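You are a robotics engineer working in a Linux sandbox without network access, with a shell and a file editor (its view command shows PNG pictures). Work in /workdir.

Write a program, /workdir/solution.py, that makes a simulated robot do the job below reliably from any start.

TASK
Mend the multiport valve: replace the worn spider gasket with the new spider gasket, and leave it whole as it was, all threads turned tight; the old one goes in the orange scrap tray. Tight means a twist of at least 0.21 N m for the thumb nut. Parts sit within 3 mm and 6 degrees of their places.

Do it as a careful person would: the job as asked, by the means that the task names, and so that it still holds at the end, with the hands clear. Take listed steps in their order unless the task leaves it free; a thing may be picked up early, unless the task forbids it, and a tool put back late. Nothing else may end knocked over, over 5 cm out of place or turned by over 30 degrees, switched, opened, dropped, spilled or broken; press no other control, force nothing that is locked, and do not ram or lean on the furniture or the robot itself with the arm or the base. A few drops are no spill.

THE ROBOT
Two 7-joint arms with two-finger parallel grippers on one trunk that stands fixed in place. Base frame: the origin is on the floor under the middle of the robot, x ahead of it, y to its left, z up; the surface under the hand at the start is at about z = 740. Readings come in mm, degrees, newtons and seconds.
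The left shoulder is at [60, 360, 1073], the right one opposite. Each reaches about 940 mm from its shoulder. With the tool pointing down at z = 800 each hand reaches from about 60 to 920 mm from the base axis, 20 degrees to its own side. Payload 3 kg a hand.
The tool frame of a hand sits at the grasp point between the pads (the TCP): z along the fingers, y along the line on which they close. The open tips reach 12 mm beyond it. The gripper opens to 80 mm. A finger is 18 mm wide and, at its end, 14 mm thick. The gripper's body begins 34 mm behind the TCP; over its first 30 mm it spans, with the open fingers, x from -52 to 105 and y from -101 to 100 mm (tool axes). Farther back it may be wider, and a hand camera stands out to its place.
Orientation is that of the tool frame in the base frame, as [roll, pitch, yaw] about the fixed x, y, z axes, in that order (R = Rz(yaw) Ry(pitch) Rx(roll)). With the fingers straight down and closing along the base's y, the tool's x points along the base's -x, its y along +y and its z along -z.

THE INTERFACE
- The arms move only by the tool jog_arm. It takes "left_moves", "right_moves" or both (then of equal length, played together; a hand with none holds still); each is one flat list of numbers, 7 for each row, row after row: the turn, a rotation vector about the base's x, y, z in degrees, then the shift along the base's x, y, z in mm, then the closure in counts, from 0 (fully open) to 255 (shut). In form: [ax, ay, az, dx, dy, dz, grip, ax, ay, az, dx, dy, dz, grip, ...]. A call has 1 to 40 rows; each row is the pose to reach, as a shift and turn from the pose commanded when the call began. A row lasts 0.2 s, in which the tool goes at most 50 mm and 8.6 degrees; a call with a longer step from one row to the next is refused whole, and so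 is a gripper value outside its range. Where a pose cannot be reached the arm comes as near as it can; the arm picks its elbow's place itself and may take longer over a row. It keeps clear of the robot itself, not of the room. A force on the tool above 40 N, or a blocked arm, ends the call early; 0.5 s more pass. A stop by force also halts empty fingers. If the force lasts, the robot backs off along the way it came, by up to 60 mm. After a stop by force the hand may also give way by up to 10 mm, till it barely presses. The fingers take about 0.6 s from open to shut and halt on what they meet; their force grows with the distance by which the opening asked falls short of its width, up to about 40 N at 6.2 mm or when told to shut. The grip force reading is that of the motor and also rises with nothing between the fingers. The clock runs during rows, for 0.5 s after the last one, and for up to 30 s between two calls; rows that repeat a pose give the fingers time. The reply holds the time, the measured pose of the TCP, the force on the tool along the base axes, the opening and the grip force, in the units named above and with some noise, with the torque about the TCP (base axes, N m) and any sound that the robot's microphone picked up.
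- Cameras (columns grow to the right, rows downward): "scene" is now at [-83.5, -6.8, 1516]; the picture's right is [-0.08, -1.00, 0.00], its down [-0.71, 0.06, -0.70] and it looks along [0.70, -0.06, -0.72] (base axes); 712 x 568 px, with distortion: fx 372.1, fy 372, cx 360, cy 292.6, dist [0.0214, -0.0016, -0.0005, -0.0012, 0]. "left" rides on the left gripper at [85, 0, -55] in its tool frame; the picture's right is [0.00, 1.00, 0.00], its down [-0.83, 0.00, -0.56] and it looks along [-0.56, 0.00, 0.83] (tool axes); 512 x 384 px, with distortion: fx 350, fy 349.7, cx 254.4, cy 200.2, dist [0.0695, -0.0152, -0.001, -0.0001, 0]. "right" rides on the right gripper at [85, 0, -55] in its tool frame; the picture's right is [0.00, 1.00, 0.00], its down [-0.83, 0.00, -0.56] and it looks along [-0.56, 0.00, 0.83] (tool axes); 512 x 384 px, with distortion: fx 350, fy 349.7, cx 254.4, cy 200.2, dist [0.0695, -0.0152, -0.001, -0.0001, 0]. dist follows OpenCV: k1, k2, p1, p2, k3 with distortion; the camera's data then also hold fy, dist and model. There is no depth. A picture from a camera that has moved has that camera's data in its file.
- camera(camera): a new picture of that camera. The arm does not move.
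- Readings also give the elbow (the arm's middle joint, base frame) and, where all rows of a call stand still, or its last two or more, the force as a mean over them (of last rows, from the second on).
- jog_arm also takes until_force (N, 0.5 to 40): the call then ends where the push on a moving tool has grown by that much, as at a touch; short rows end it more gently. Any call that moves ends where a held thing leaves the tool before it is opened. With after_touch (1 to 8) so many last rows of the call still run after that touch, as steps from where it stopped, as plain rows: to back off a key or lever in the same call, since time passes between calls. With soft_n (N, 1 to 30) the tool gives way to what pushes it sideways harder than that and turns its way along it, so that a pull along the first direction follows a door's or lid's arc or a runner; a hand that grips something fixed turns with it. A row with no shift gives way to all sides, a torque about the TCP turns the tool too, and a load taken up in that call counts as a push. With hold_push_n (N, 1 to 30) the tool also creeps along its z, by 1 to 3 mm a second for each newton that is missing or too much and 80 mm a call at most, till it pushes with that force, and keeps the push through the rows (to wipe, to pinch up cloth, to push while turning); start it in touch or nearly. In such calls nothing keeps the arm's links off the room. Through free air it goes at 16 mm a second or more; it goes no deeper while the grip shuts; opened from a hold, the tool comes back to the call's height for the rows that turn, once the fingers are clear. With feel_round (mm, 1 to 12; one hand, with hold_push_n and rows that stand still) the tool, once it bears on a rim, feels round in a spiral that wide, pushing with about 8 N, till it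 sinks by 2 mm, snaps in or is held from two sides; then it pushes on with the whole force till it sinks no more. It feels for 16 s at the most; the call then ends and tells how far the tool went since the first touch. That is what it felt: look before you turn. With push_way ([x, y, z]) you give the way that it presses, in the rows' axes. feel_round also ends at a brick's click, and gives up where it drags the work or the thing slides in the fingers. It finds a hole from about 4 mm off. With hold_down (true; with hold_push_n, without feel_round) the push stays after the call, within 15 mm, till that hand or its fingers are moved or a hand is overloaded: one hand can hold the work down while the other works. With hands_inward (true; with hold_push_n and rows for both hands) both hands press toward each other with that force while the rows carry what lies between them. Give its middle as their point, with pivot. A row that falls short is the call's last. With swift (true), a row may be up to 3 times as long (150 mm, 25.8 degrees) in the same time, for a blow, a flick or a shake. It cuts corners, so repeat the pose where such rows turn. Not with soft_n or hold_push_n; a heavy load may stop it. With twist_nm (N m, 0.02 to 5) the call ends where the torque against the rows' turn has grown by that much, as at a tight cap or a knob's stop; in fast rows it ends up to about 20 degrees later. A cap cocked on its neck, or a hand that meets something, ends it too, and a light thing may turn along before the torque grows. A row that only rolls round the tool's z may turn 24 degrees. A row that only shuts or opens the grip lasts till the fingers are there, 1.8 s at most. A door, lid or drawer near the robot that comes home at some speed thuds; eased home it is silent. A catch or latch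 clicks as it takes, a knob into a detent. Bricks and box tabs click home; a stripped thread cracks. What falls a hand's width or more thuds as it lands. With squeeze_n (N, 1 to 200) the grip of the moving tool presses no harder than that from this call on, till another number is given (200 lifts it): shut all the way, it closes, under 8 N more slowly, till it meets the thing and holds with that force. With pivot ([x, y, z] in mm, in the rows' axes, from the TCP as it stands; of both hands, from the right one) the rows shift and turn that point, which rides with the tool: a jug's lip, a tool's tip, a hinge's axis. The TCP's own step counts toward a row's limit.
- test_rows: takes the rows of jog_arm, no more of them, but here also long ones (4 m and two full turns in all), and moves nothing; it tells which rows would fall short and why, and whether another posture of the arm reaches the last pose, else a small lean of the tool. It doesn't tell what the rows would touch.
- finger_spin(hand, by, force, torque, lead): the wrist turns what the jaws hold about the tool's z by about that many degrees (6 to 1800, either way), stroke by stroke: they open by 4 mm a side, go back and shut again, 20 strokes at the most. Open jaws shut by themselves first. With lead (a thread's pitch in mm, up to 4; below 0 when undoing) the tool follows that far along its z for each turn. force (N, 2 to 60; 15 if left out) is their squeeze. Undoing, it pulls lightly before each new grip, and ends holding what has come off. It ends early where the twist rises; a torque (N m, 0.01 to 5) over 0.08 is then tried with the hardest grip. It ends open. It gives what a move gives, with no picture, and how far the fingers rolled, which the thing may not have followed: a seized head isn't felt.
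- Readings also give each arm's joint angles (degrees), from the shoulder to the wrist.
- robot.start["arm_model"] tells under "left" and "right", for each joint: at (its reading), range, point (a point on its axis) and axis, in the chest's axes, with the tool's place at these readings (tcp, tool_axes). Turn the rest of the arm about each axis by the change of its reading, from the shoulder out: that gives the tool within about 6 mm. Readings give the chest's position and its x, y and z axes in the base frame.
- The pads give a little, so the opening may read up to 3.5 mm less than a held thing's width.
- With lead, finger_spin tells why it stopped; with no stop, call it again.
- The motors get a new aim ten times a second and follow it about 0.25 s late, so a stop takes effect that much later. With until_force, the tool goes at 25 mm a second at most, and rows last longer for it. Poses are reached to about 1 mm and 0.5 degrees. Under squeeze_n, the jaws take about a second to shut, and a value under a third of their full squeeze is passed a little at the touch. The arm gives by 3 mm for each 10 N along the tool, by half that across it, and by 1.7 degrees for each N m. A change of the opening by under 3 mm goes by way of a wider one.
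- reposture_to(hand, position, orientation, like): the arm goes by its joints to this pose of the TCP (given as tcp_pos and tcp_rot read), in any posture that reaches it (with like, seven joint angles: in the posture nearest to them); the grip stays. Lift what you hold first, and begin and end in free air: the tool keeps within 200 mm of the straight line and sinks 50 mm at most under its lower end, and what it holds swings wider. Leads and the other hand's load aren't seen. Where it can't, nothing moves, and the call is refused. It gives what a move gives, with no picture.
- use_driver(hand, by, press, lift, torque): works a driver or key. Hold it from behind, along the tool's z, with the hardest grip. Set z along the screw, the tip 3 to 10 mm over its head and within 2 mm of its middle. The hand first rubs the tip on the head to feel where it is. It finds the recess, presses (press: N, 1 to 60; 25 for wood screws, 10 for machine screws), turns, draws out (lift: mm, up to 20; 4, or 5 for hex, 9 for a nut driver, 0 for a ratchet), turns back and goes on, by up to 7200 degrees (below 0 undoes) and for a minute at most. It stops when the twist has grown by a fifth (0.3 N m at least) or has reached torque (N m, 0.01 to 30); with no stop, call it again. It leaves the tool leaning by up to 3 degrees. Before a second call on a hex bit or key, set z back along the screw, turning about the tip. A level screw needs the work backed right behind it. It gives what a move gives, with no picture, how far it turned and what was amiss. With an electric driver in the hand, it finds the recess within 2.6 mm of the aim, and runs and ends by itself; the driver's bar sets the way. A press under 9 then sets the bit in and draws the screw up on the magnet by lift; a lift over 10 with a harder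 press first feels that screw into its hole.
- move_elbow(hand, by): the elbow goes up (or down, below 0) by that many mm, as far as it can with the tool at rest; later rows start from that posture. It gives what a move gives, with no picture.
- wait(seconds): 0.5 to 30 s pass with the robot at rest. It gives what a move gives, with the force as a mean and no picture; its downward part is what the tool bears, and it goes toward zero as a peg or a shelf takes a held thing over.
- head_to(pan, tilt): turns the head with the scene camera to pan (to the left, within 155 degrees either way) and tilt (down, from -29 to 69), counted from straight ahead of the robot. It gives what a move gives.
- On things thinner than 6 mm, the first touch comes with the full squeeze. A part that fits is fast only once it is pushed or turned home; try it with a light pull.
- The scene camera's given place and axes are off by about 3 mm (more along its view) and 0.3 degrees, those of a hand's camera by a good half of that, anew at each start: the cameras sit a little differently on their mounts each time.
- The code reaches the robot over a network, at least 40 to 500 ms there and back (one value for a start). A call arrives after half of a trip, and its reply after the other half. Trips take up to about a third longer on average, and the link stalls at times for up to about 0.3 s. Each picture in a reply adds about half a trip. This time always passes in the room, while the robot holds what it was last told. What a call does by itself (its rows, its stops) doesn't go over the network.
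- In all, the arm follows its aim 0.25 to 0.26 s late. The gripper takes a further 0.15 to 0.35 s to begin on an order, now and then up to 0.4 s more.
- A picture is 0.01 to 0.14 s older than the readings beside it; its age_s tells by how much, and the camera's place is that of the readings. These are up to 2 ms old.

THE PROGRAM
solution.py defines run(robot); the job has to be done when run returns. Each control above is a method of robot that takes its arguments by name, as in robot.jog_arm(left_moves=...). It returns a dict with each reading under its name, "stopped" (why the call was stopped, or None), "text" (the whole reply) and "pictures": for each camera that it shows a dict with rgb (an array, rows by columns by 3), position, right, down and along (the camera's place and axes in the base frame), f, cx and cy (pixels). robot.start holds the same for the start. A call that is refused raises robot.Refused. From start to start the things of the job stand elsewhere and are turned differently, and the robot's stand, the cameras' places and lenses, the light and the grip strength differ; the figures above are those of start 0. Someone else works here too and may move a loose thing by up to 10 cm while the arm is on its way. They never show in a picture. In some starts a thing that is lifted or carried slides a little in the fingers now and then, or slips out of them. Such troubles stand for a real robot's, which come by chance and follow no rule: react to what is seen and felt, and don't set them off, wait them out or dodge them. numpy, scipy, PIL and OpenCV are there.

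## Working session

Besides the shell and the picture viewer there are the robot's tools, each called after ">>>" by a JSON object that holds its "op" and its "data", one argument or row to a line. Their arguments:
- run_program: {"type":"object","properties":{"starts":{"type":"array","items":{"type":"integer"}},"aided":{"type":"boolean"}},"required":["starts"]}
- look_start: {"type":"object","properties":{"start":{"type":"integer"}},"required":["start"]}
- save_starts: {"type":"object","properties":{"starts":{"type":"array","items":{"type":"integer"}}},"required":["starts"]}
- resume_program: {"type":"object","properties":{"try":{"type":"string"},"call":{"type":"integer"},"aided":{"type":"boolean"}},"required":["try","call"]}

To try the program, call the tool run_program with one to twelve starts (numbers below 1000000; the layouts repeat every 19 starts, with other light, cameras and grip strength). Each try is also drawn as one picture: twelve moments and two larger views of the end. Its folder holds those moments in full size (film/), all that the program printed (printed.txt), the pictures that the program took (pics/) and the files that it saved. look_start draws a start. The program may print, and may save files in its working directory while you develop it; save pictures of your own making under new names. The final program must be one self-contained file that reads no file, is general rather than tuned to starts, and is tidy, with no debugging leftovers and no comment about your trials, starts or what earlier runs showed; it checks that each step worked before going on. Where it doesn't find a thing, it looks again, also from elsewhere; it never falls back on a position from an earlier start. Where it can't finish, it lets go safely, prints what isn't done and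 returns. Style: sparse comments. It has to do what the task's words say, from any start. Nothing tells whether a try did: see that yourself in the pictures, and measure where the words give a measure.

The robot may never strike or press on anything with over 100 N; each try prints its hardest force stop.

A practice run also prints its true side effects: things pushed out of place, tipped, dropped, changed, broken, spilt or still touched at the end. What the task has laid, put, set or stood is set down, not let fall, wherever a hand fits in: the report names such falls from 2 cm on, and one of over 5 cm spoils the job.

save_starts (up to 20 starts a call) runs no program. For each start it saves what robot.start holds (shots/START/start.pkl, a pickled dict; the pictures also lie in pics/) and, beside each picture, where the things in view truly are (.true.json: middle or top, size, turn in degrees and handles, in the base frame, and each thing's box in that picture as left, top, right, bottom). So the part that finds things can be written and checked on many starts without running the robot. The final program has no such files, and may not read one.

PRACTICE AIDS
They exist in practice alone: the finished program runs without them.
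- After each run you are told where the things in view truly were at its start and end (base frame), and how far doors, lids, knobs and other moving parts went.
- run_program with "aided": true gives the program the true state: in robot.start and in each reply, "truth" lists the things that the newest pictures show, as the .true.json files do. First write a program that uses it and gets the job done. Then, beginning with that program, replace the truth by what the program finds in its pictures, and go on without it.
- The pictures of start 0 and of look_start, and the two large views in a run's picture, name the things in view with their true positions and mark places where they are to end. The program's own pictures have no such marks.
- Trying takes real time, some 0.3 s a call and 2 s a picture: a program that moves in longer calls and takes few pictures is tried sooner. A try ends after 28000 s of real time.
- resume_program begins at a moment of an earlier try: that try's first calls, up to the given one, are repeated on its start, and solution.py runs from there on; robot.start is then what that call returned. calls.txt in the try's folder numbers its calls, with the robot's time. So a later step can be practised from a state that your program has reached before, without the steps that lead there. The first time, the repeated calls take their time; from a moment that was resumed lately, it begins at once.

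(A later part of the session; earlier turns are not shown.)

```bash
cd /workdir && sed -n 1,400p src/e_job.py
```

```text
# ---------------------------------------------------------------- the bench

class Bench:
    """What stands where, and how to look and move among it."""

    def __init__(self, robot):
        self.robot = robot
        self.left, self.right = Arm(robot, 'left'), Arm(robot, 'right')
        self.out = None
        self.scene_mount = np.zeros(6)
        self.valve, self.table = None, 740.0
        self.places = self.room = None
        self.fixtures, self.things = np.array([(0, 0, 5000, self.table + 200)]), []

    def posts(self, but=None, wander=0.0):
        """All that may be in the way, the table first; what is loose is widened by wander."""
        held = (self.left.load, self.right.load, but)
        return np.vstack([self.fixtures] + [placed(t.posts, t.pose) + (0, 0, 0 if t.fitted else wander, 0)
                                            for t in self.things if t not in held])

    def bring_out(self, arm):
        if self.out not in (None, arm):
            self.withdraw(self.out)
        self.out = arm

    def withdraw(self, arm):
        self.out = arm
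        self.travel(arm, tool_at((310, 540 * arm.sign, 1020)), None if arm.load else 80)
        self.out = None

    def route(self, arm, T):
        """Waypoints up, across and down to a tool pose, over all that is in between."""
        start, end = np.array([*arm.p, arm.yaw, arm.lean]), np.hstack(arm.aim(T))
        if flat(end - start) < 15 and flat((end - start)[3:]) < 12:
            return [start, end]
        way = [start, end]
        if abs(end[3] - start[3]) > 40 and min(start[4], end[4]) < -15:
            inner = (start + end)[:2] / 2 - arm.shoulder[:2]
            inner = arm.shoulder[:2] + inner * min(1, 700 / flat(inner))
            way[1:1] = [np.array([*inner, 0, yaw, 0]) for yaw in (start[3], end[3])]
        posts, bulk, height = self.posts(wander=100), arm.bulk, 0
        for a, b in zip(way, way[1:]):
            for x, y, _, yaw, lean in np.linspace(a, b, 20):
                points = apply(tool_at((x, y, 0), yaw, lean), bulk)
                height = max(height, (posts[:, 3] - points[:, 2:])[beside(points, posts) < 20].max())
        height += 25 if arm.load else 15
        return [start] + [np.array([x, y, max(z, height), yaw, lean]) for x, y, z, yaw, lean in way] + [end]

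    def travel(self, arm, T, jaws=None):
        self.bring_out(arm)
        way, rows = self.route(arm, T), []
        for i, (last, point) in enumerate(zip(way, way[1:])):
            if np.abs(point - last).max() > 1e-6:
                rows = arm.leg(rows, point[:3], *point[3:], jaws if i else None, 30 if arm.load else 45, rest=1)
        if not arm.play(arm.leg(rows, jaws=jaws)):
            raise Mishap(f'the {arm.side} hand has met something on its way')

    def scene(self, pan, tilt):
        self.robot.head_to(pan=pan, tilt=tilt)
        return View(self.robot.camera(camera='scene')['pictures']['scene'], self.scene_mount)

    def look(self, arm, target, distance=230, turn=0.0, leans=(0, 12, 24)):
        """A hand picture of a point, from the nearest clear place that the arm reaches, or None."""
        for more in (0, 40, 80, 130):
            for lean in leans:
                T = arm.viewpoint(target, distance + more, arm.bearing(target) + turn, lean)
                if arm.spare(T) > 3 and clearance(apply(T, arm.bulk), self.posts()) > 20:
                    self.travel(arm, T, None if arm.load else 80)
                    return arm.snap()
        return None

    def is_other(self, thing, pose):
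        others = [t for t in self.things if type(t) is type(thing) and t is not thing]
        return any(np.linalg.norm((t.pose - pose)[:3, 3]) < 20 for t in others)

    def spot(self, view, thing, guess):
        """The upright thing's pose in a view, as near to guess as may be, or None."""
        x, y, z = guess[:3, 3]
        for level in (z, self.table) if z > self.table + 2 else (self.table,):
            guesses = turned(pose_at((x, y, level)), range(0, thing.symmetry, 6))
            found = search(view, thing.outline, guesses, 130, count=4)
            found = [fit([view], thing.outline, pose, thing.slack) for pose, _ in found]
            found = [pose for pose, share in found if share > thing.sure and not self.is_other(thing, pose)]
            if found:
                return min(found, key=lambda pose: apart(pose, guess))
        return None

    def glimpses(self, view, thing, level, count):
        """Where the scene camera may show the thing."""
        guesses = turned(pose_at((750, 0, level)), range(0, thing.symmetry, 9))
        found = search(view, thing.outline, guesses, 650, 2.5, count)
        return [pose for pose, _ in found if not self.is_other(thing, pose)]

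    def leads(self, thing, level):
        """Places to look for a thing, the likeliest first."""
        last = thing.pose
        yield last
        yield from (pose_at(polar(170, angle)) @ last for angle in (0, 180, 60, 120, 240, 300))
        for pan, tilt in ((0, 48), (25, 48), (-25, 48)):
            if self.out:
                self.withdraw(self.out)
            yield from self.glimpses(self.scene(pan, tilt), thing, level, 3)

    def locate(self, arm, thing, leads):
        """Finds a thing that stands upright; gives the view that shows it."""
        for guess in leads:
            for _ in range(3):
                view = self.look(arm, apply(guess, (0, 0, 15)))
                pose = view and self.spot(view, thing, guess)
                if pose is None:
                    break
                if apart(pose, guess) < 35:
                    thing.pose = pose
                    return view
                guess = pose
        raise Mishap(f'the {thing.name} is not seen where it was')

    def nearest(self, part, p):
        """The arms in the order in which they suit a place."""
        return sorted((self.left, self.right), key=lambda arm: flat(p - arm.shoulder) - 150 * (arm is part.arm))

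    def find(self, part):
        """Finds a part however it lies, from a view straight down and one aslant."""
        for guess in self.leads(part, self.table):
            floor = np.append(guess[:2, 3], self.table)
            arm, posts = self.nearest(part, floor)[0], self.posts(but=part)
            view = self.look(arm, floor, 380, 180, (-30, -40))
            top = min(posts[beside(floor[None], posts)[0] < 200, 3].max(), self.table + 140)
            found = sorted(sightings(view, part, floor, top), key=lambda match: -match[1]) if view else []
            found = [pose for pose, share in found if share > 0.4 and not self.is_other(part, pose)][:6]
            for turn in (0, -70, 70, 140) if found else ():
                aslant = self.look(arm, part.middle(found[0]), 210, -arm.sign * turn)
                fits = [fit_freely([view, aslant], part, pose) for pose in found] if aslant else []
                pose, share = max(fits, key=lambda match: match[1], default=(None, 0))
                if share > part.plain and not self.is_other(part, pose):
                    part.pose = pose
                    return
        raise Impasse(f'the {part.name} is not found')

    def tour(self, arm, pose, stops):
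        """Pictures of the valve from several sides."""
        views = [self.look(arm, apply(pose, (0, 0, height)), distance, -arm.sign * turn)
                 for height, distance, turn in stops]
        return [view for view in views if view]

    def calibrate(self, arm, views, pose, slack):
        """Fits the valve and the place of the hand's camera together."""
        pose, share = fit(views, VALVE, pose, slack, mounts=[arm.mount]) if views else (pose, 0)
        if share < 0.55:
            raise Mishap('the valve is not seen clearly')
        return pose

    def touch(self, arm, p):
        """The height of the top near p, felt with the shut fingers."""
        self.travel(arm, tool_at(p + UP * 22, arm.bearing(p)), 0)
        if arm.go(p + UP * 4, step=1, until_force=4):
            raise Mishap('the fingers feel nothing where they should')
        height = arm.p[2] - 12
        arm.go(p + UP * 25)
        return height

    def survey(self):
        """Finds the valve and what stands round it; gives the arm that is nearer and the scene."""
        for arm in (self.left, self.right):
            self.withdraw(arm)
        guesses = turned(pose_at((750, 0, self.table)), range(0, 360, 8))
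        for pan, tilt in ((0, 48), (25, 48), (-25, 48), (0, 60)):
            scene = self.scene(pan, tilt)
            [(rough, score)] = search(scene, VALVE, guesses, 650, 3)
            if score > 0.4:
                break
        else:
            raise Mishap('the valve is not found')
        guesses = turned(pose_at(rough[:3, 3] + (200, 0, 0)), range(-40, 41, 4))
        [(leaflet, score)] = search(scene, LEAFLET, guesses, 300, 4)
        leaflet, _ = fit([scene], LEAFLET, leaflet, (8, 8, 0.5, 0.01, 0.01, 5), reaches=(5, 3, 2.5))
        standing = placed(LEAFLET_POSTS if score > 0.35 else [], leaflet)
        self.fixtures = np.vstack([(0, 0, 5000, self.table), standing, placed([(0, 0, 120, 165)], rough)])

        near, far = (self.left, self.right) if rough[1, 3] > 0 else (self.right, self.left)
        views = self.tour(near, rough, [(110, 280, -40)])
        if not views:
            raise Mishap('the valve is out of reach')
        [(pose, _)] = search(views[0], VALVE, turned(rough, range(-12, 13, 3)), 50)
        pose, _ = fit(views, VALVE, pose, (5, 5, 10, 0.01, 0.01, 3))
        views += self.tour(near, pose, [(150, 150, turn) for turn in (-90, 180, 90, 0)])
        pose = self.calibrate(near, views, pose, (5, 5, 8, 0.01, 0.01, 3))
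        pose[2, 3] = self.touch(near, apply(pose, polar(STUD_CIRCLE, 125 * near.sign, NUT_TOP))) - NUT_TOP
        pose = self.calibrate(near, views, pose, (5, 5, 0.1, 0.01, 0.01, 3))
        self.calibrate(far, self.tour(far, pose, [(110, 240, -35), (110, 300, 0), (110, 240, 35)]), pose, (0.01,) * 6)

        self.valve, self.table = pose, pose[2, 3]
        shift = pose[:3, 3] - rough[:3, 3]
        self.scene_mount[:3] += scene.given[:3, :3].T @ shift
        self.fixtures = np.vstack([(0, 0, 5000, self.table), placed(standing, pose_at(shift)),
                                   placed(BODY_POSTS, pose)])
        self.chart(scene)
        return near, scene

    def chart(self, scene, half=900, cell=5):
        """Notes the bare places on the table and how much room there is round each."""
        centre, ticks = self.valve[:3, 3], np.arange(-half, half + 1, cell)
        warm, seen = scene.overhead('warm', centre, half, cell)
        red, _ = scene.overhead('red', centre, half, cell)
        x, y = np.meshgrid(ticks, ticks)
        ring = seen & (np.abs(np.hypot(x, y) - 150) < 8) & (x < 0)
        bare = seen & (warm > 0.5 * np.median(warm[ring])) & (red < np.median(red[ring]) + 0.15)
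        _, patches = cv2.connectedComponents(bare.astype(np.uint8))
        top = np.argwhere(np.isin(patches, patches[ring & bare]))[:, ::-1].astype(np.int32)
        top = cv2.fillConvexPoly(np.zeros(bare.shape, np.uint8), cv2.convexHull(top), 1)
        room = cv2.distanceTransform(bare & cv2.erode(top, np.ones((13, 13))), cv2.DIST_L2, 5) * cell
        self.places = (np.dstack([x, y, 0 * x]) + centre)[::2, ::2][room[::2, ::2] > 25]
        self.room = RegularGridInterpolator((ticks + centre[0], ticks + centre[1]), room.T.astype(float),
                                            bounds_error=False, fill_value=0)


# ---------------------------------------------------------------- places and grips

class Planner(Bench):
    """Where parts can go and how the hands can take them."""
    chance = np.random.default_rng(0)

    def stance(self, part, pose, grip, margin=0.0):
        """Of a part's equal poses, the one that its arm takes best with this grip, and its merit."""
        others = self.posts(but=part)
        around = others[beside(pose[None, :3, 3], others)[0] > 0]
        options = []
        for P in turned(pose, range(0, 360, part.symmetry)):
            T = P @ grip
            least, unhandy = part.arm.ease(T)
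            if least > margin:
                least = min(least, clearance(apply(T, fingers(part.jaws)), around) - 3,
                            clearance(apply(T, HAND), np.vstack([others, placed(part.posts, P)])) - 3)
            least -= margin
            options.append((least if least <= 0 else 100 + min(least, 10) - unhandy, P))
        return max(options, key=lambda option: option[0])

    def best_grip(self, part):
        """The best usual grip on a part where it stands that also serves at its goal: merit, pose, grip."""
        options = []
        for place, yaw in part.grips:
            for lean in part.leans:
                grip = tool_at(place, yaw, lean)
                merit, pose = self.stance(part, part.pose, grip)
                if part.goal is not None:
                    merit = min(merit, self.stance(part, part.goal, grip)[0])
                options.append((merit - abs(lean) if merit > 0 else merit, pose, grip))
        return max(options, key=lambda option: option[0])

    def choose_grip(self, part):
        merit, part.pose, part.grip = self.best_grip(part)
        if merit <= 0:
            raise Mishap(f'the hand cannot get at the {part.name}')

    def berth(self, part, grip, places, taken, margin):
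        """The first of the places where the part and the hand have room, as a pose and a footprint."""
        footprint = part.posts + [(0, 0, 22, 0)]
        for turn in turned(pose_at(0, yaw_of(self.valve)), part.parked):
            free = places
            for x, y, r, _ in placed(footprint, turn):
                points = free + (x, y, 0)
                free = free[np.minimum(self.room(points[:, :2]), beside(points, taken).min(1)) > r + margin]
            for place in free[:300]:
                merit, pose = self.stance(part, pose_at(place) @ turn, grip, margin=10)
                if merit > 0:
                    return pose, placed(footprint, pose)
        return None, None

    def vacancy(self, part):
        """A bare place on the table for the part that leaves room for those still to come off."""
        reach = np.linalg.norm((self.places - part.arm.shoulder)[:, :2], axis=1)
        cost = np.linalg.norm(self.places - self.valve[:3, 3], axis=1) + 3 * np.maximum(reach - 700, 0)
        places = self.places[[i for i in np.argsort(cost) if reach[i] < 785]]
        coming = [t for t in self.things if t.fitted and t is not part and not isinstance(t, Gasket)]
        queue = sorted([part] + coming, key=lambda other: -other.size)
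        for wanted in (queue, [other for other in queue if other.size >= part.size], [part]):
            for margins in ((35, 22, 10), (22, 10), (10,)):
                taken, plan = self.posts(but=part)[1:], {}
                for other in wanted:
                    grip = part.grip if other is part else tool_at(*other.grips[0])
                    berths = (self.berth(other, grip, places, taken, margin) for margin in margins)
                    plan[other], footprint = next((b for b in berths if b[0] is not None), (None, None))
                    if footprint is None:
                        break
                    taken = np.vstack([taken, footprint])
                else:
                    return plan[part]
        raise Mishap(f'there is no room for the {part.name}')

    def first_reached(self, arm, options):
        """The best of (merit, tool pose, ...) that the arm gets to, or None."""
        for option in sorted(options, key=lambda option: -option[0])[:20]:
            self.bring_out(arm)
            if arm.reaches(self.route(arm, option[1])[1:]):
                return option
        return None

    def pickups(self, arm, part):
        """Ways to take a part however it lies: merit, tool pose and grip."""
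        posts, tips = self.posts(but=part), fingers(part.jaws + 8)
        for grip in part.holds():
            exact = part.pose @ grip
            p, yaw, lean = arm.aim(exact)
            if abs(exact[2, 1]) > 0.5 or not -56 < lean < 30 or clearance(apply(grip, HAND), part.posts) < 1:
                continue
            tip = lean_of(grip)
            worth = -100 * (not -61 < tip < 46) - abs(tip) / 3 - abs(lean) / 4 - 40 * abs(exact[2, 1])
            for turn in (0, -20, 20, -40, 40):
                for lift in np.arange(0, part.hull[:, 2].max() / 4, 1.5)[:7]:
                    T = tool_at(p + UP * lift, yaw + turn, lean)
                    spare, unhandy = arm.ease(T)
                    free = min(clearance(apply(T, tips), posts), clearance(apply(T, HAND), posts) - 3, spare - 4)
                    if free > 0.3:
                        merit = worth - abs(turn) - lift + min(free, 8) - unhandy + self.chance.normal(0, 3)
                        yield merit, T, grip @ pose_at(exact[2, :3] * lift)
                        break

    def setdowns(self, arm, part):
        """Ways to put the load on a roomy place, upright if the hand can, else with its top toward its arm."""
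        posts, places = self.posts()[1:], self.places[::7]
        free = np.minimum(self.room(places[:, :2]) + 40, beside(places, posts).min(1)).clip(0, 140)
        reach = np.max([np.linalg.norm((places - a.shoulder)[:, :2], axis=1) for a in (arm, part.arm)], 0)
        worth = free / 3 - np.linalg.norm(places - arm.p, axis=1) / 20 - np.maximum(reach - 700, 0) / 2
        tips, tip = fingers(part.jaws + 8), lean_of(part.grip)
        for i in np.argsort(-worth)[:8]:
            for lean in {0, *np.clip(tip, -45, (10, 20, 28, 34))}:
                for yaw in range(0, 360, 15):
                    T = tool_at(0, yaw, lean)
                    hull = apply(T @ inv(part.grip), part.hull)
                    T[:3, 3] = places[i] - (*hull[:, :2].mean(0), hull[:, 2].min())
                    pose, hull = T @ inv(part.grip), hull + T[:3, 3]
                    hand = np.vstack([apply(T, HAND) - UP * 3, apply(T, tips) + UP * 3])
                    spare, unhandy = arm.ease(T)
                    if (spare < 5 or hand[:, 2].min() < self.table or self.room(hull[:, :2]).min() <= 0
                            or clearance(np.vstack([hand, hull]), posts) < 8):
                        continue
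                    if tilt_of(pose) < 45:
                        amiss = 2 * tilt_of(pose) + abs(wrap(yaw_of(pose) - yaw_of(self.valve), part.symmetry)) / 8
                    else:
                        amiss = 150 + abs(tilt_of(pose) - 82) + 40 * pose[:3, 2] @ polar(1, arm.bearing(places[i]))
                    yield worth[i] - amiss - unhandy + self.chance.normal(0, 2), T


# ---------------------------------------------------------------- handling

class Hands(Planner):
    """Taking, setting down, fitting and turning."""
    TWIST = 0.36

    def descend(self, arm, part, T, short):
        """Lowers the open fingers round a part; they may stop short by so much."""
        arm.settle(raised(T, part.top + 22 - T[2, 3]))
        arm.go(T[:3, 3], step=4, until_force=5)
        if arm.p[2] > T[2, 3] + short:
            raise Mishap(f'the fingers have landed on something at the {part.name}')

    def reach_for(self, part):
        """Brings the open fingers round a part, after a last look from close by if it stands loose."""
        arm = part.arm
        view = None if part.fitted else self.locate(arm, part, [part.pose])
        self.choose_grip(part)
        T = part.pose @ part.grip
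        self.travel(arm, raised(T, part.top + 22 - T[2, 3]), part.jaws)
        if view:
            close = arm.snap()
            pose, share = fit([close], part.outline, part.pose, part.slack)
            if share < 0.45 or apart(pose, part.pose) > 3:
                raise Mishap(f'the {part.name} is no longer where it was')
            part.pose, _ = fit([view, close], part.outline, part.pose, part.slack)
        self.descend(arm, part, part.pose @ part.grip, 2.5)

    def check_hold(self, arm, part, play=2.5):
        if abs(arm.opening - part.width) > play:
            raise Mishap(f'the fingers have missed the {part.name}')

    def lift(self, arm, part, height):
        start = arm.p
        arm.load, part.fitted, part.astray = part, False, 1
        top = start + UP * height
        if not arm.rises(top, step=5, until_force=15) and not arm.rises(top, step=3, soft_n=2):
            arm.go(start, step=2, until_force=5)
            self.release(arm)
            raise Mishap(f'the {part.name} is stuck')

    def take(self, part):
        arm = part.arm
        arm.set_jaws(0)
        self.check_hold(arm, part)
        if isinstance(part, Nut) and part.fitted:
            self.unscrew(arm, part)
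        self.lift(arm, part, part.entry + 8 if part.fitted else 20)

    def release(self, arm):
        part = arm.unload()
        arm.set_jaws(arm.opening + part.jaws - part.width)

    def back_off(self, arm, part):
        arm.go(np.append(arm.p[:2], max(arm.p[2], part.top) + 22), step=10)
```

```bash
cd /workdir && sed -n 401,900p src/e_job.py
```

```text
    def regard(self, arm):
        """Sees how the load sits in the fingers now."""
        part, view = arm.load, arm.snap()
        model, best, most = part.outline_held(), None, 0.25
        for x, z, tip in ((0, 0, 0), (5, 0, 0), (-5, 0, 0), (0, 6, 0), (0, -6, 0), (0, 14, 0), (0, 0, 7), (0, 0, -7)):
            start = view.tool @ nudge([x, 0, z, 0, tip, 0]) @ inv(part.grip)
            pose, share = fit([view], model, start, part.slide, view.tool, reaches=(20, 12, 7, 4, 2.5, 2.5))
            if share > most + 0.2:
                best, most = pose, share
        if best is not None:
            part.grip = inv(best) @ view.tool

    def hover(self, arm, goal, above, aside=0):
        """Holds the load level and true over goal; gives the tool pose that has it there."""
        part = arm.load
        _, goal = self.stance(part, goal, part.grip)
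        self.travel(arm, pose_at((0, aside * arm.sign, above + 20)) @ goal @ part.grip)
        self.regard(arm)
        T = goal @ part.grip
        if aside:
            self.travel(arm, raised(T, above + 20))
        if arm.go(*arm.aim(raised(T, above)), step=5, rest=1, until_force=6):
            arm.settle(raised(T, above))
        return T

    def set_down(self, arm, goal):
        part = arm.load
        T = self.hover(arm, goal, 30)
        rows = arm.leg(arm.leg([], T[:3, 3] + UP * 10, step=5), T[:3, 3] - UP * 10, step=2)
        if arm.play(rows, until_force=3.5) or arm.p[2] > T[2, 3] + 6:
            raise Mishap(f'the {part.name} has not come down where it should')
        self.release(arm)
        part.pose = levelled(part.pose, goal[2, 3])
        self.back_off(arm, part)

    def sink(self, arm, part, T):
        """Lowers the load toward tool pose T, feeling for the way in; tells whether it got there."""
        for _ in range(3):
            arm.go(np.append(arm.p[:2], T[2, 3] - 5), step=2, until_force=5)
            gap = arm.p[2] - T[2, 3]
            if gap < part.leeway[1]:
                break
            arm.go(rest=2, hold_push_n=9, feel_round=4, push_way=[0, 0, -1])
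            if arm.p[2] - T[2, 3] > gap - 1.5:
                break
        return -3 < arm.p[2] - T[2, 3] < part.leeway[1]

    def seat(self, arm, part):
        for _ in range(3):
            T = self.hover(arm, part.seat, part.entry + 4, part.aside)
            if self.sink(arm, part, T):
                break
            arm.go(np.append(arm.p[:2], T[2, 3] + part.entry + 8), step=5)
        else:
            raise Mishap(f'the {part.name} does not go home')
        self.release(arm)
        part.pose, part.fitted = part.seat, True

    def inspect(self, arm, part):
        """Looks whether a part that has been let go sits in its place."""
        view, model, home = arm.snap(), part.outline_at(part.seat), raised(part.seat, -part.run)
        part.pose, share = fit([view], model, home, (3,) * 6, pose_at(part.middle(home)))
        if share < part.plain or not part.lies_at(part.seat):
            part.pose = home
            self.find(part)
        if not part.lies_at(part.seat):
            raise Mishap(f'the {part.name} does not sit right')
        part.pose = part.seat

    def swing(self, arm, p, lean):
        """The yaws between which the hand can turn a nut."""
        if abs(lean) < 15:
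            return arm.yaw_range(p)
        back, posts = arm.bearing(p) - 180 * arm.sign, self.posts()
        poses = {yaw: tool_at(p, yaw, lean) for yaw in back + arm.sign * np.arange(-33, 46, 2)}
        yaws = [yaw for yaw, T in poses.items() if clearance(apply(T, HAND), posts) > 3 and arm.spare(T) > 6]
        if len(yaws) < 10:
            raise Mishap('the hand has no room to turn')
        return min(yaws), max(yaws)

    def regrip(self, arm, nut, p, yaw, lean, then=None):
        """Lets go of a nut, takes it again at yaw and undoes it up to the yaw then."""
        pace, options = (23, {}) if abs(lean) < 15 else (16, {'swift': True})
        rows = arm.leg(arm.leg([], lean=lean), jaws=nut.jaws)
        rows = arm.leg(arm.leg(rows, p, yaw, turn=pace), jaws=0)
        if then is not None:
            rows = arm.leg(rows, p + UP * (then - yaw) / 360 * nut.pitch, then, turn=pace)
        if not arm.play(rows, **options):
            raise Mishap(f'the hand has met something at the {nut.name}')
        self.check_hold(arm, nut)

    def unscrew(self, arm, nut):
        p, handy, lean = arm.aim(nut.pose @ nut.grip)
        low, high = self.swing(arm, p, lean)
        limit = min(nut.turned, 0) - nut.thread
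        while nut.turned > limit:
            if nut.turned <= 0:
                self.regrip(arm, nut, p, handy, lean)
                if arm.rises(p + UP * 7, step=2, until_force=10):
                    nut.turned = 0
                    return
                arm.go(p)
            self.regrip(arm, nut, p, low, lean, then=high)
            nut.turned -= high - low
        raise Mishap(f'the {nut.name} does not come free')

    def stands_twist(self, arm, nut, p, yaw, lean):
        """Turns a nut on in small steps; tells whether it bears the full twist at rest."""
        self.regrip(arm, nut, p, yaw, lean)
        for _ in range(13):
            arm.go(yaw=arm.yaw - 3, rest=3)
            nut.turned += 3
            if arm.reading('moment')[2] > self.TWIST:
                return True
        return False

    def screw(self, arm, nut):
        self.choose_grip(nut)
        p, _, lean = arm.aim(nut.pose @ nut.grip)
        if abs(lean - arm.lean) > 15:
            self.back_off(arm, nut)
            self.reach_for(nut)
        arm.go(p, lean=lean)
        low, high = self.swing(arm, p, lean)
        nut.turned = 0
        while nut.turned < 1.6 * nut.thread:
            self.regrip(arm, nut, p, high, lean)
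            pace = 8 if abs(lean) > 15 else 23 if nut.turned < nut.thread - 700 else 12
            free = arm.go(p - UP * (high - low) / 360 * nut.pitch, low, turn=pace, twist_nm=self.TWIST)
            nut.turned += high - arm.yaw
            if not free and self.stands_twist(arm, nut, p, (low + high) / 2 + 20, lean):
                arm.set_jaws(nut.jaws)
                if nut.turned < 0.8 * nut.thread:
                    raise Mishap(f'the {nut.name} jams on its way down')
                return
        raise Mishap(f'the {nut.name} does not get tight')

    def lay(self, arm):
        """Sets the load down on a free place, or where it is if there is none."""
        part = arm.load
        option = self.first_reached(arm, self.setdowns(arm, part))
        if option:
            self.travel(arm, raised(option[1], 25))
        arm.go(np.append(arm.p[:2], option[1][2, 3] - 15 if option else self.table + 10), step=2, until_force=3.5)
        self.release(arm)
        self.back_off(arm, part)

    def free_hand(self):
        arm = self.out
        if arm and arm.load:
            self.lay(arm)
        elif arm:
            arm.set_jaws(arm.opening + 14)
            arm.go(arm.p + UP * 30, step=10)

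    def rescue(self, part):
        """Finds a part that has gone astray and brings it to where it can be taken the usual way."""
        for _ in range(5):
            self.find(part)
            part.fitted = part.lies_at(part.seat)
            height = part.pose[2, 3] - self.table
            standing = levelled(part.pose, self.table + (height if 2.5 < height < 25 else 0))
            if part.fitted or part.lies_at(standing) and part.astray < 3:
                part.pose = part.seat if part.fitted else standing
                if self.best_grip(part)[0] > 0:
                    return
            for arm in self.nearest(part, part.pose[:3, 3]):
                option = self.first_reached(arm, self.pickups(arm, part))
                if option:
                    break
            else:
                raise Mishap(f'the hands cannot get at the {part.name}')
            _, T, part.grip = option
            self.travel(arm, raised(T, part.top + 22 - T[2, 3]), part.jaws + 8)
            self.descend(arm, part, T, 6)
            arm.set_jaws(0)
            self.check_hold(arm, part, 0.35 * part.width)
            self.lift(arm, part, part.entry + 8)
            self.lay(arm)
        raise Mishap(f'the {part.name} cannot be stood up')


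# ---------------------------------------------------------------- the job

class Job(Hands):
    def __init__(self, robot):
        super().__init__(robot)
        self.handle, self.cover, self.rotor = Handle('handle'), Cover('cover'), Rotor('rotor')
        self.nuts = [Nut(f'thumb nut {i + 1}') for i in range(len(NUT_ANGLES))]
        self.worn, self.new, self.tray = Gasket('worn gasket'), Gasket('new gasket'), Tray('scrap tray')
        self.steps = [(self.take_off, part) for part in (self.handle, *self.nuts, self.cover, self.rotor)]
        self.steps += [(self.scrap, self.worn)]
        self.steps += [(self.put_on, part) for part in (self.new, self.rotor, self.cover, *self.nuts, self.handle)]

    def prepare(self):
        self.things = []
        near, scene = self.survey()
        offsets = dict(zip(self.nuts, [polar(STUD_CIRCLE, a) for a in NUT_ANGLES]))
        for part in (self.handle, *self.nuts, self.cover, self.rotor, self.worn):
            part.pose = part.seat = self.valve @ pose_at(offsets.get(part, 0) + UP * part.level)
            part.arm, part.fitted = near, True
            self.things.append(part)
        self.handle.pose = self.handle.seat @ nudge([0, 0, 0.3, 0, -3, 0])
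        self.tray.pose = self.glimpses(scene, self.tray, self.table, 1)[0]
        self.things.append(self.tray)
        self.new.pose = self.glimpses(scene, self.new, self.table + 20, 1)[0]
        for part, place in ((self.worn, self.tray.pose), (self.new, self.new.pose)):
            part.arm = self.left if place[1, 3] > self.valve[1, 3] else self.right
        self.locate(self.new.arm, self.new, self.leads(self.new, self.table + 20))
        self.new.seat = self.worn.seat
        self.fixtures = np.vstack([self.fixtures, placed(BOARD_POSTS, self.new.pose)])
        self.things.append(self.new)

    def take_off(self, part):
        self.reach_for(part)
        berth = self.vacancy(part)
        self.take(part)
        try:
            self.set_down(part.arm, berth)
        except Mishap:
            if part.arm.load:
                self.fixtures = np.vstack([self.fixtures, placed([(0, 0, 20, 20)], berth)])
            raise

    def is_scrapped(self, part):
        self.locate(part.arm, self.tray, self.leads(self.tray, self.table))
        self.locate(part.arm, part, [part.pose])
        inside = (inv(self.tray.pose) @ part.pose)[:3, 3]
        return np.abs(inside[:2]).max() < 25 and inside[2] < self.tray.floor + 6

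    def scrap(self, part):
        self.locate(part.arm, self.tray, self.leads(self.tray, self.table))
        part.goal = pose_at(apply(self.tray.pose, UP * self.tray.floor), yaw_of(self.valve))
        self.reach_for(part)
        self.take(part)
        self.set_down(part.arm, part.goal)
        if not self.is_scrapped(part):
            raise Mishap(f'the {part.name} is not in the tray')

    def put_on(self, part):
        part.goal = part.seat
        self.reach_for(part)
        self.take(part)
        self.seat(part.arm, part)
        if isinstance(part, Nut):
            self.screw(part.arm, part)
        self.back_off(part.arm, part)
        self.inspect(part.arm, part)

    def attempt(self, step, part):
        if part.astray:
            self.rescue(part)
        part.astray += 1
        step(part)
        part.astray = 0

    def persist(self, tries, action, *arguments):
        for i in range(tries):
            try:
                if i:
                    self.free_hand()
                return action(*arguments)
            except (Mishap, self.robot.Refused) as trouble:
                print(f'Trouble: {trouble}.')
        raise Impasse('the trouble keeps coming back')

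    def clear_away(self):
        if self.out:
            self.free_hand()
            self.withdraw(self.out)

    def work(self):
        self.persist(3, self.prepare)
        while self.steps:
            self.persist(8, self.attempt, *self.steps[0])
            del self.steps[0]


def run(robot):
    job = Job(robot)
    try:
        job.work()
    except Impasse as impasse:
        undone = [f"{step.__name__.replace('_', ' ')} the {part.name}" for step, part in job.steps]
        print(f"Stopped: {impasse}. Not done: {', '.join(undone)}.")
    try:
        job.persist(4, job.clear_away)
    except Impasse:
        print('Not done: the hands are not clear.')
```

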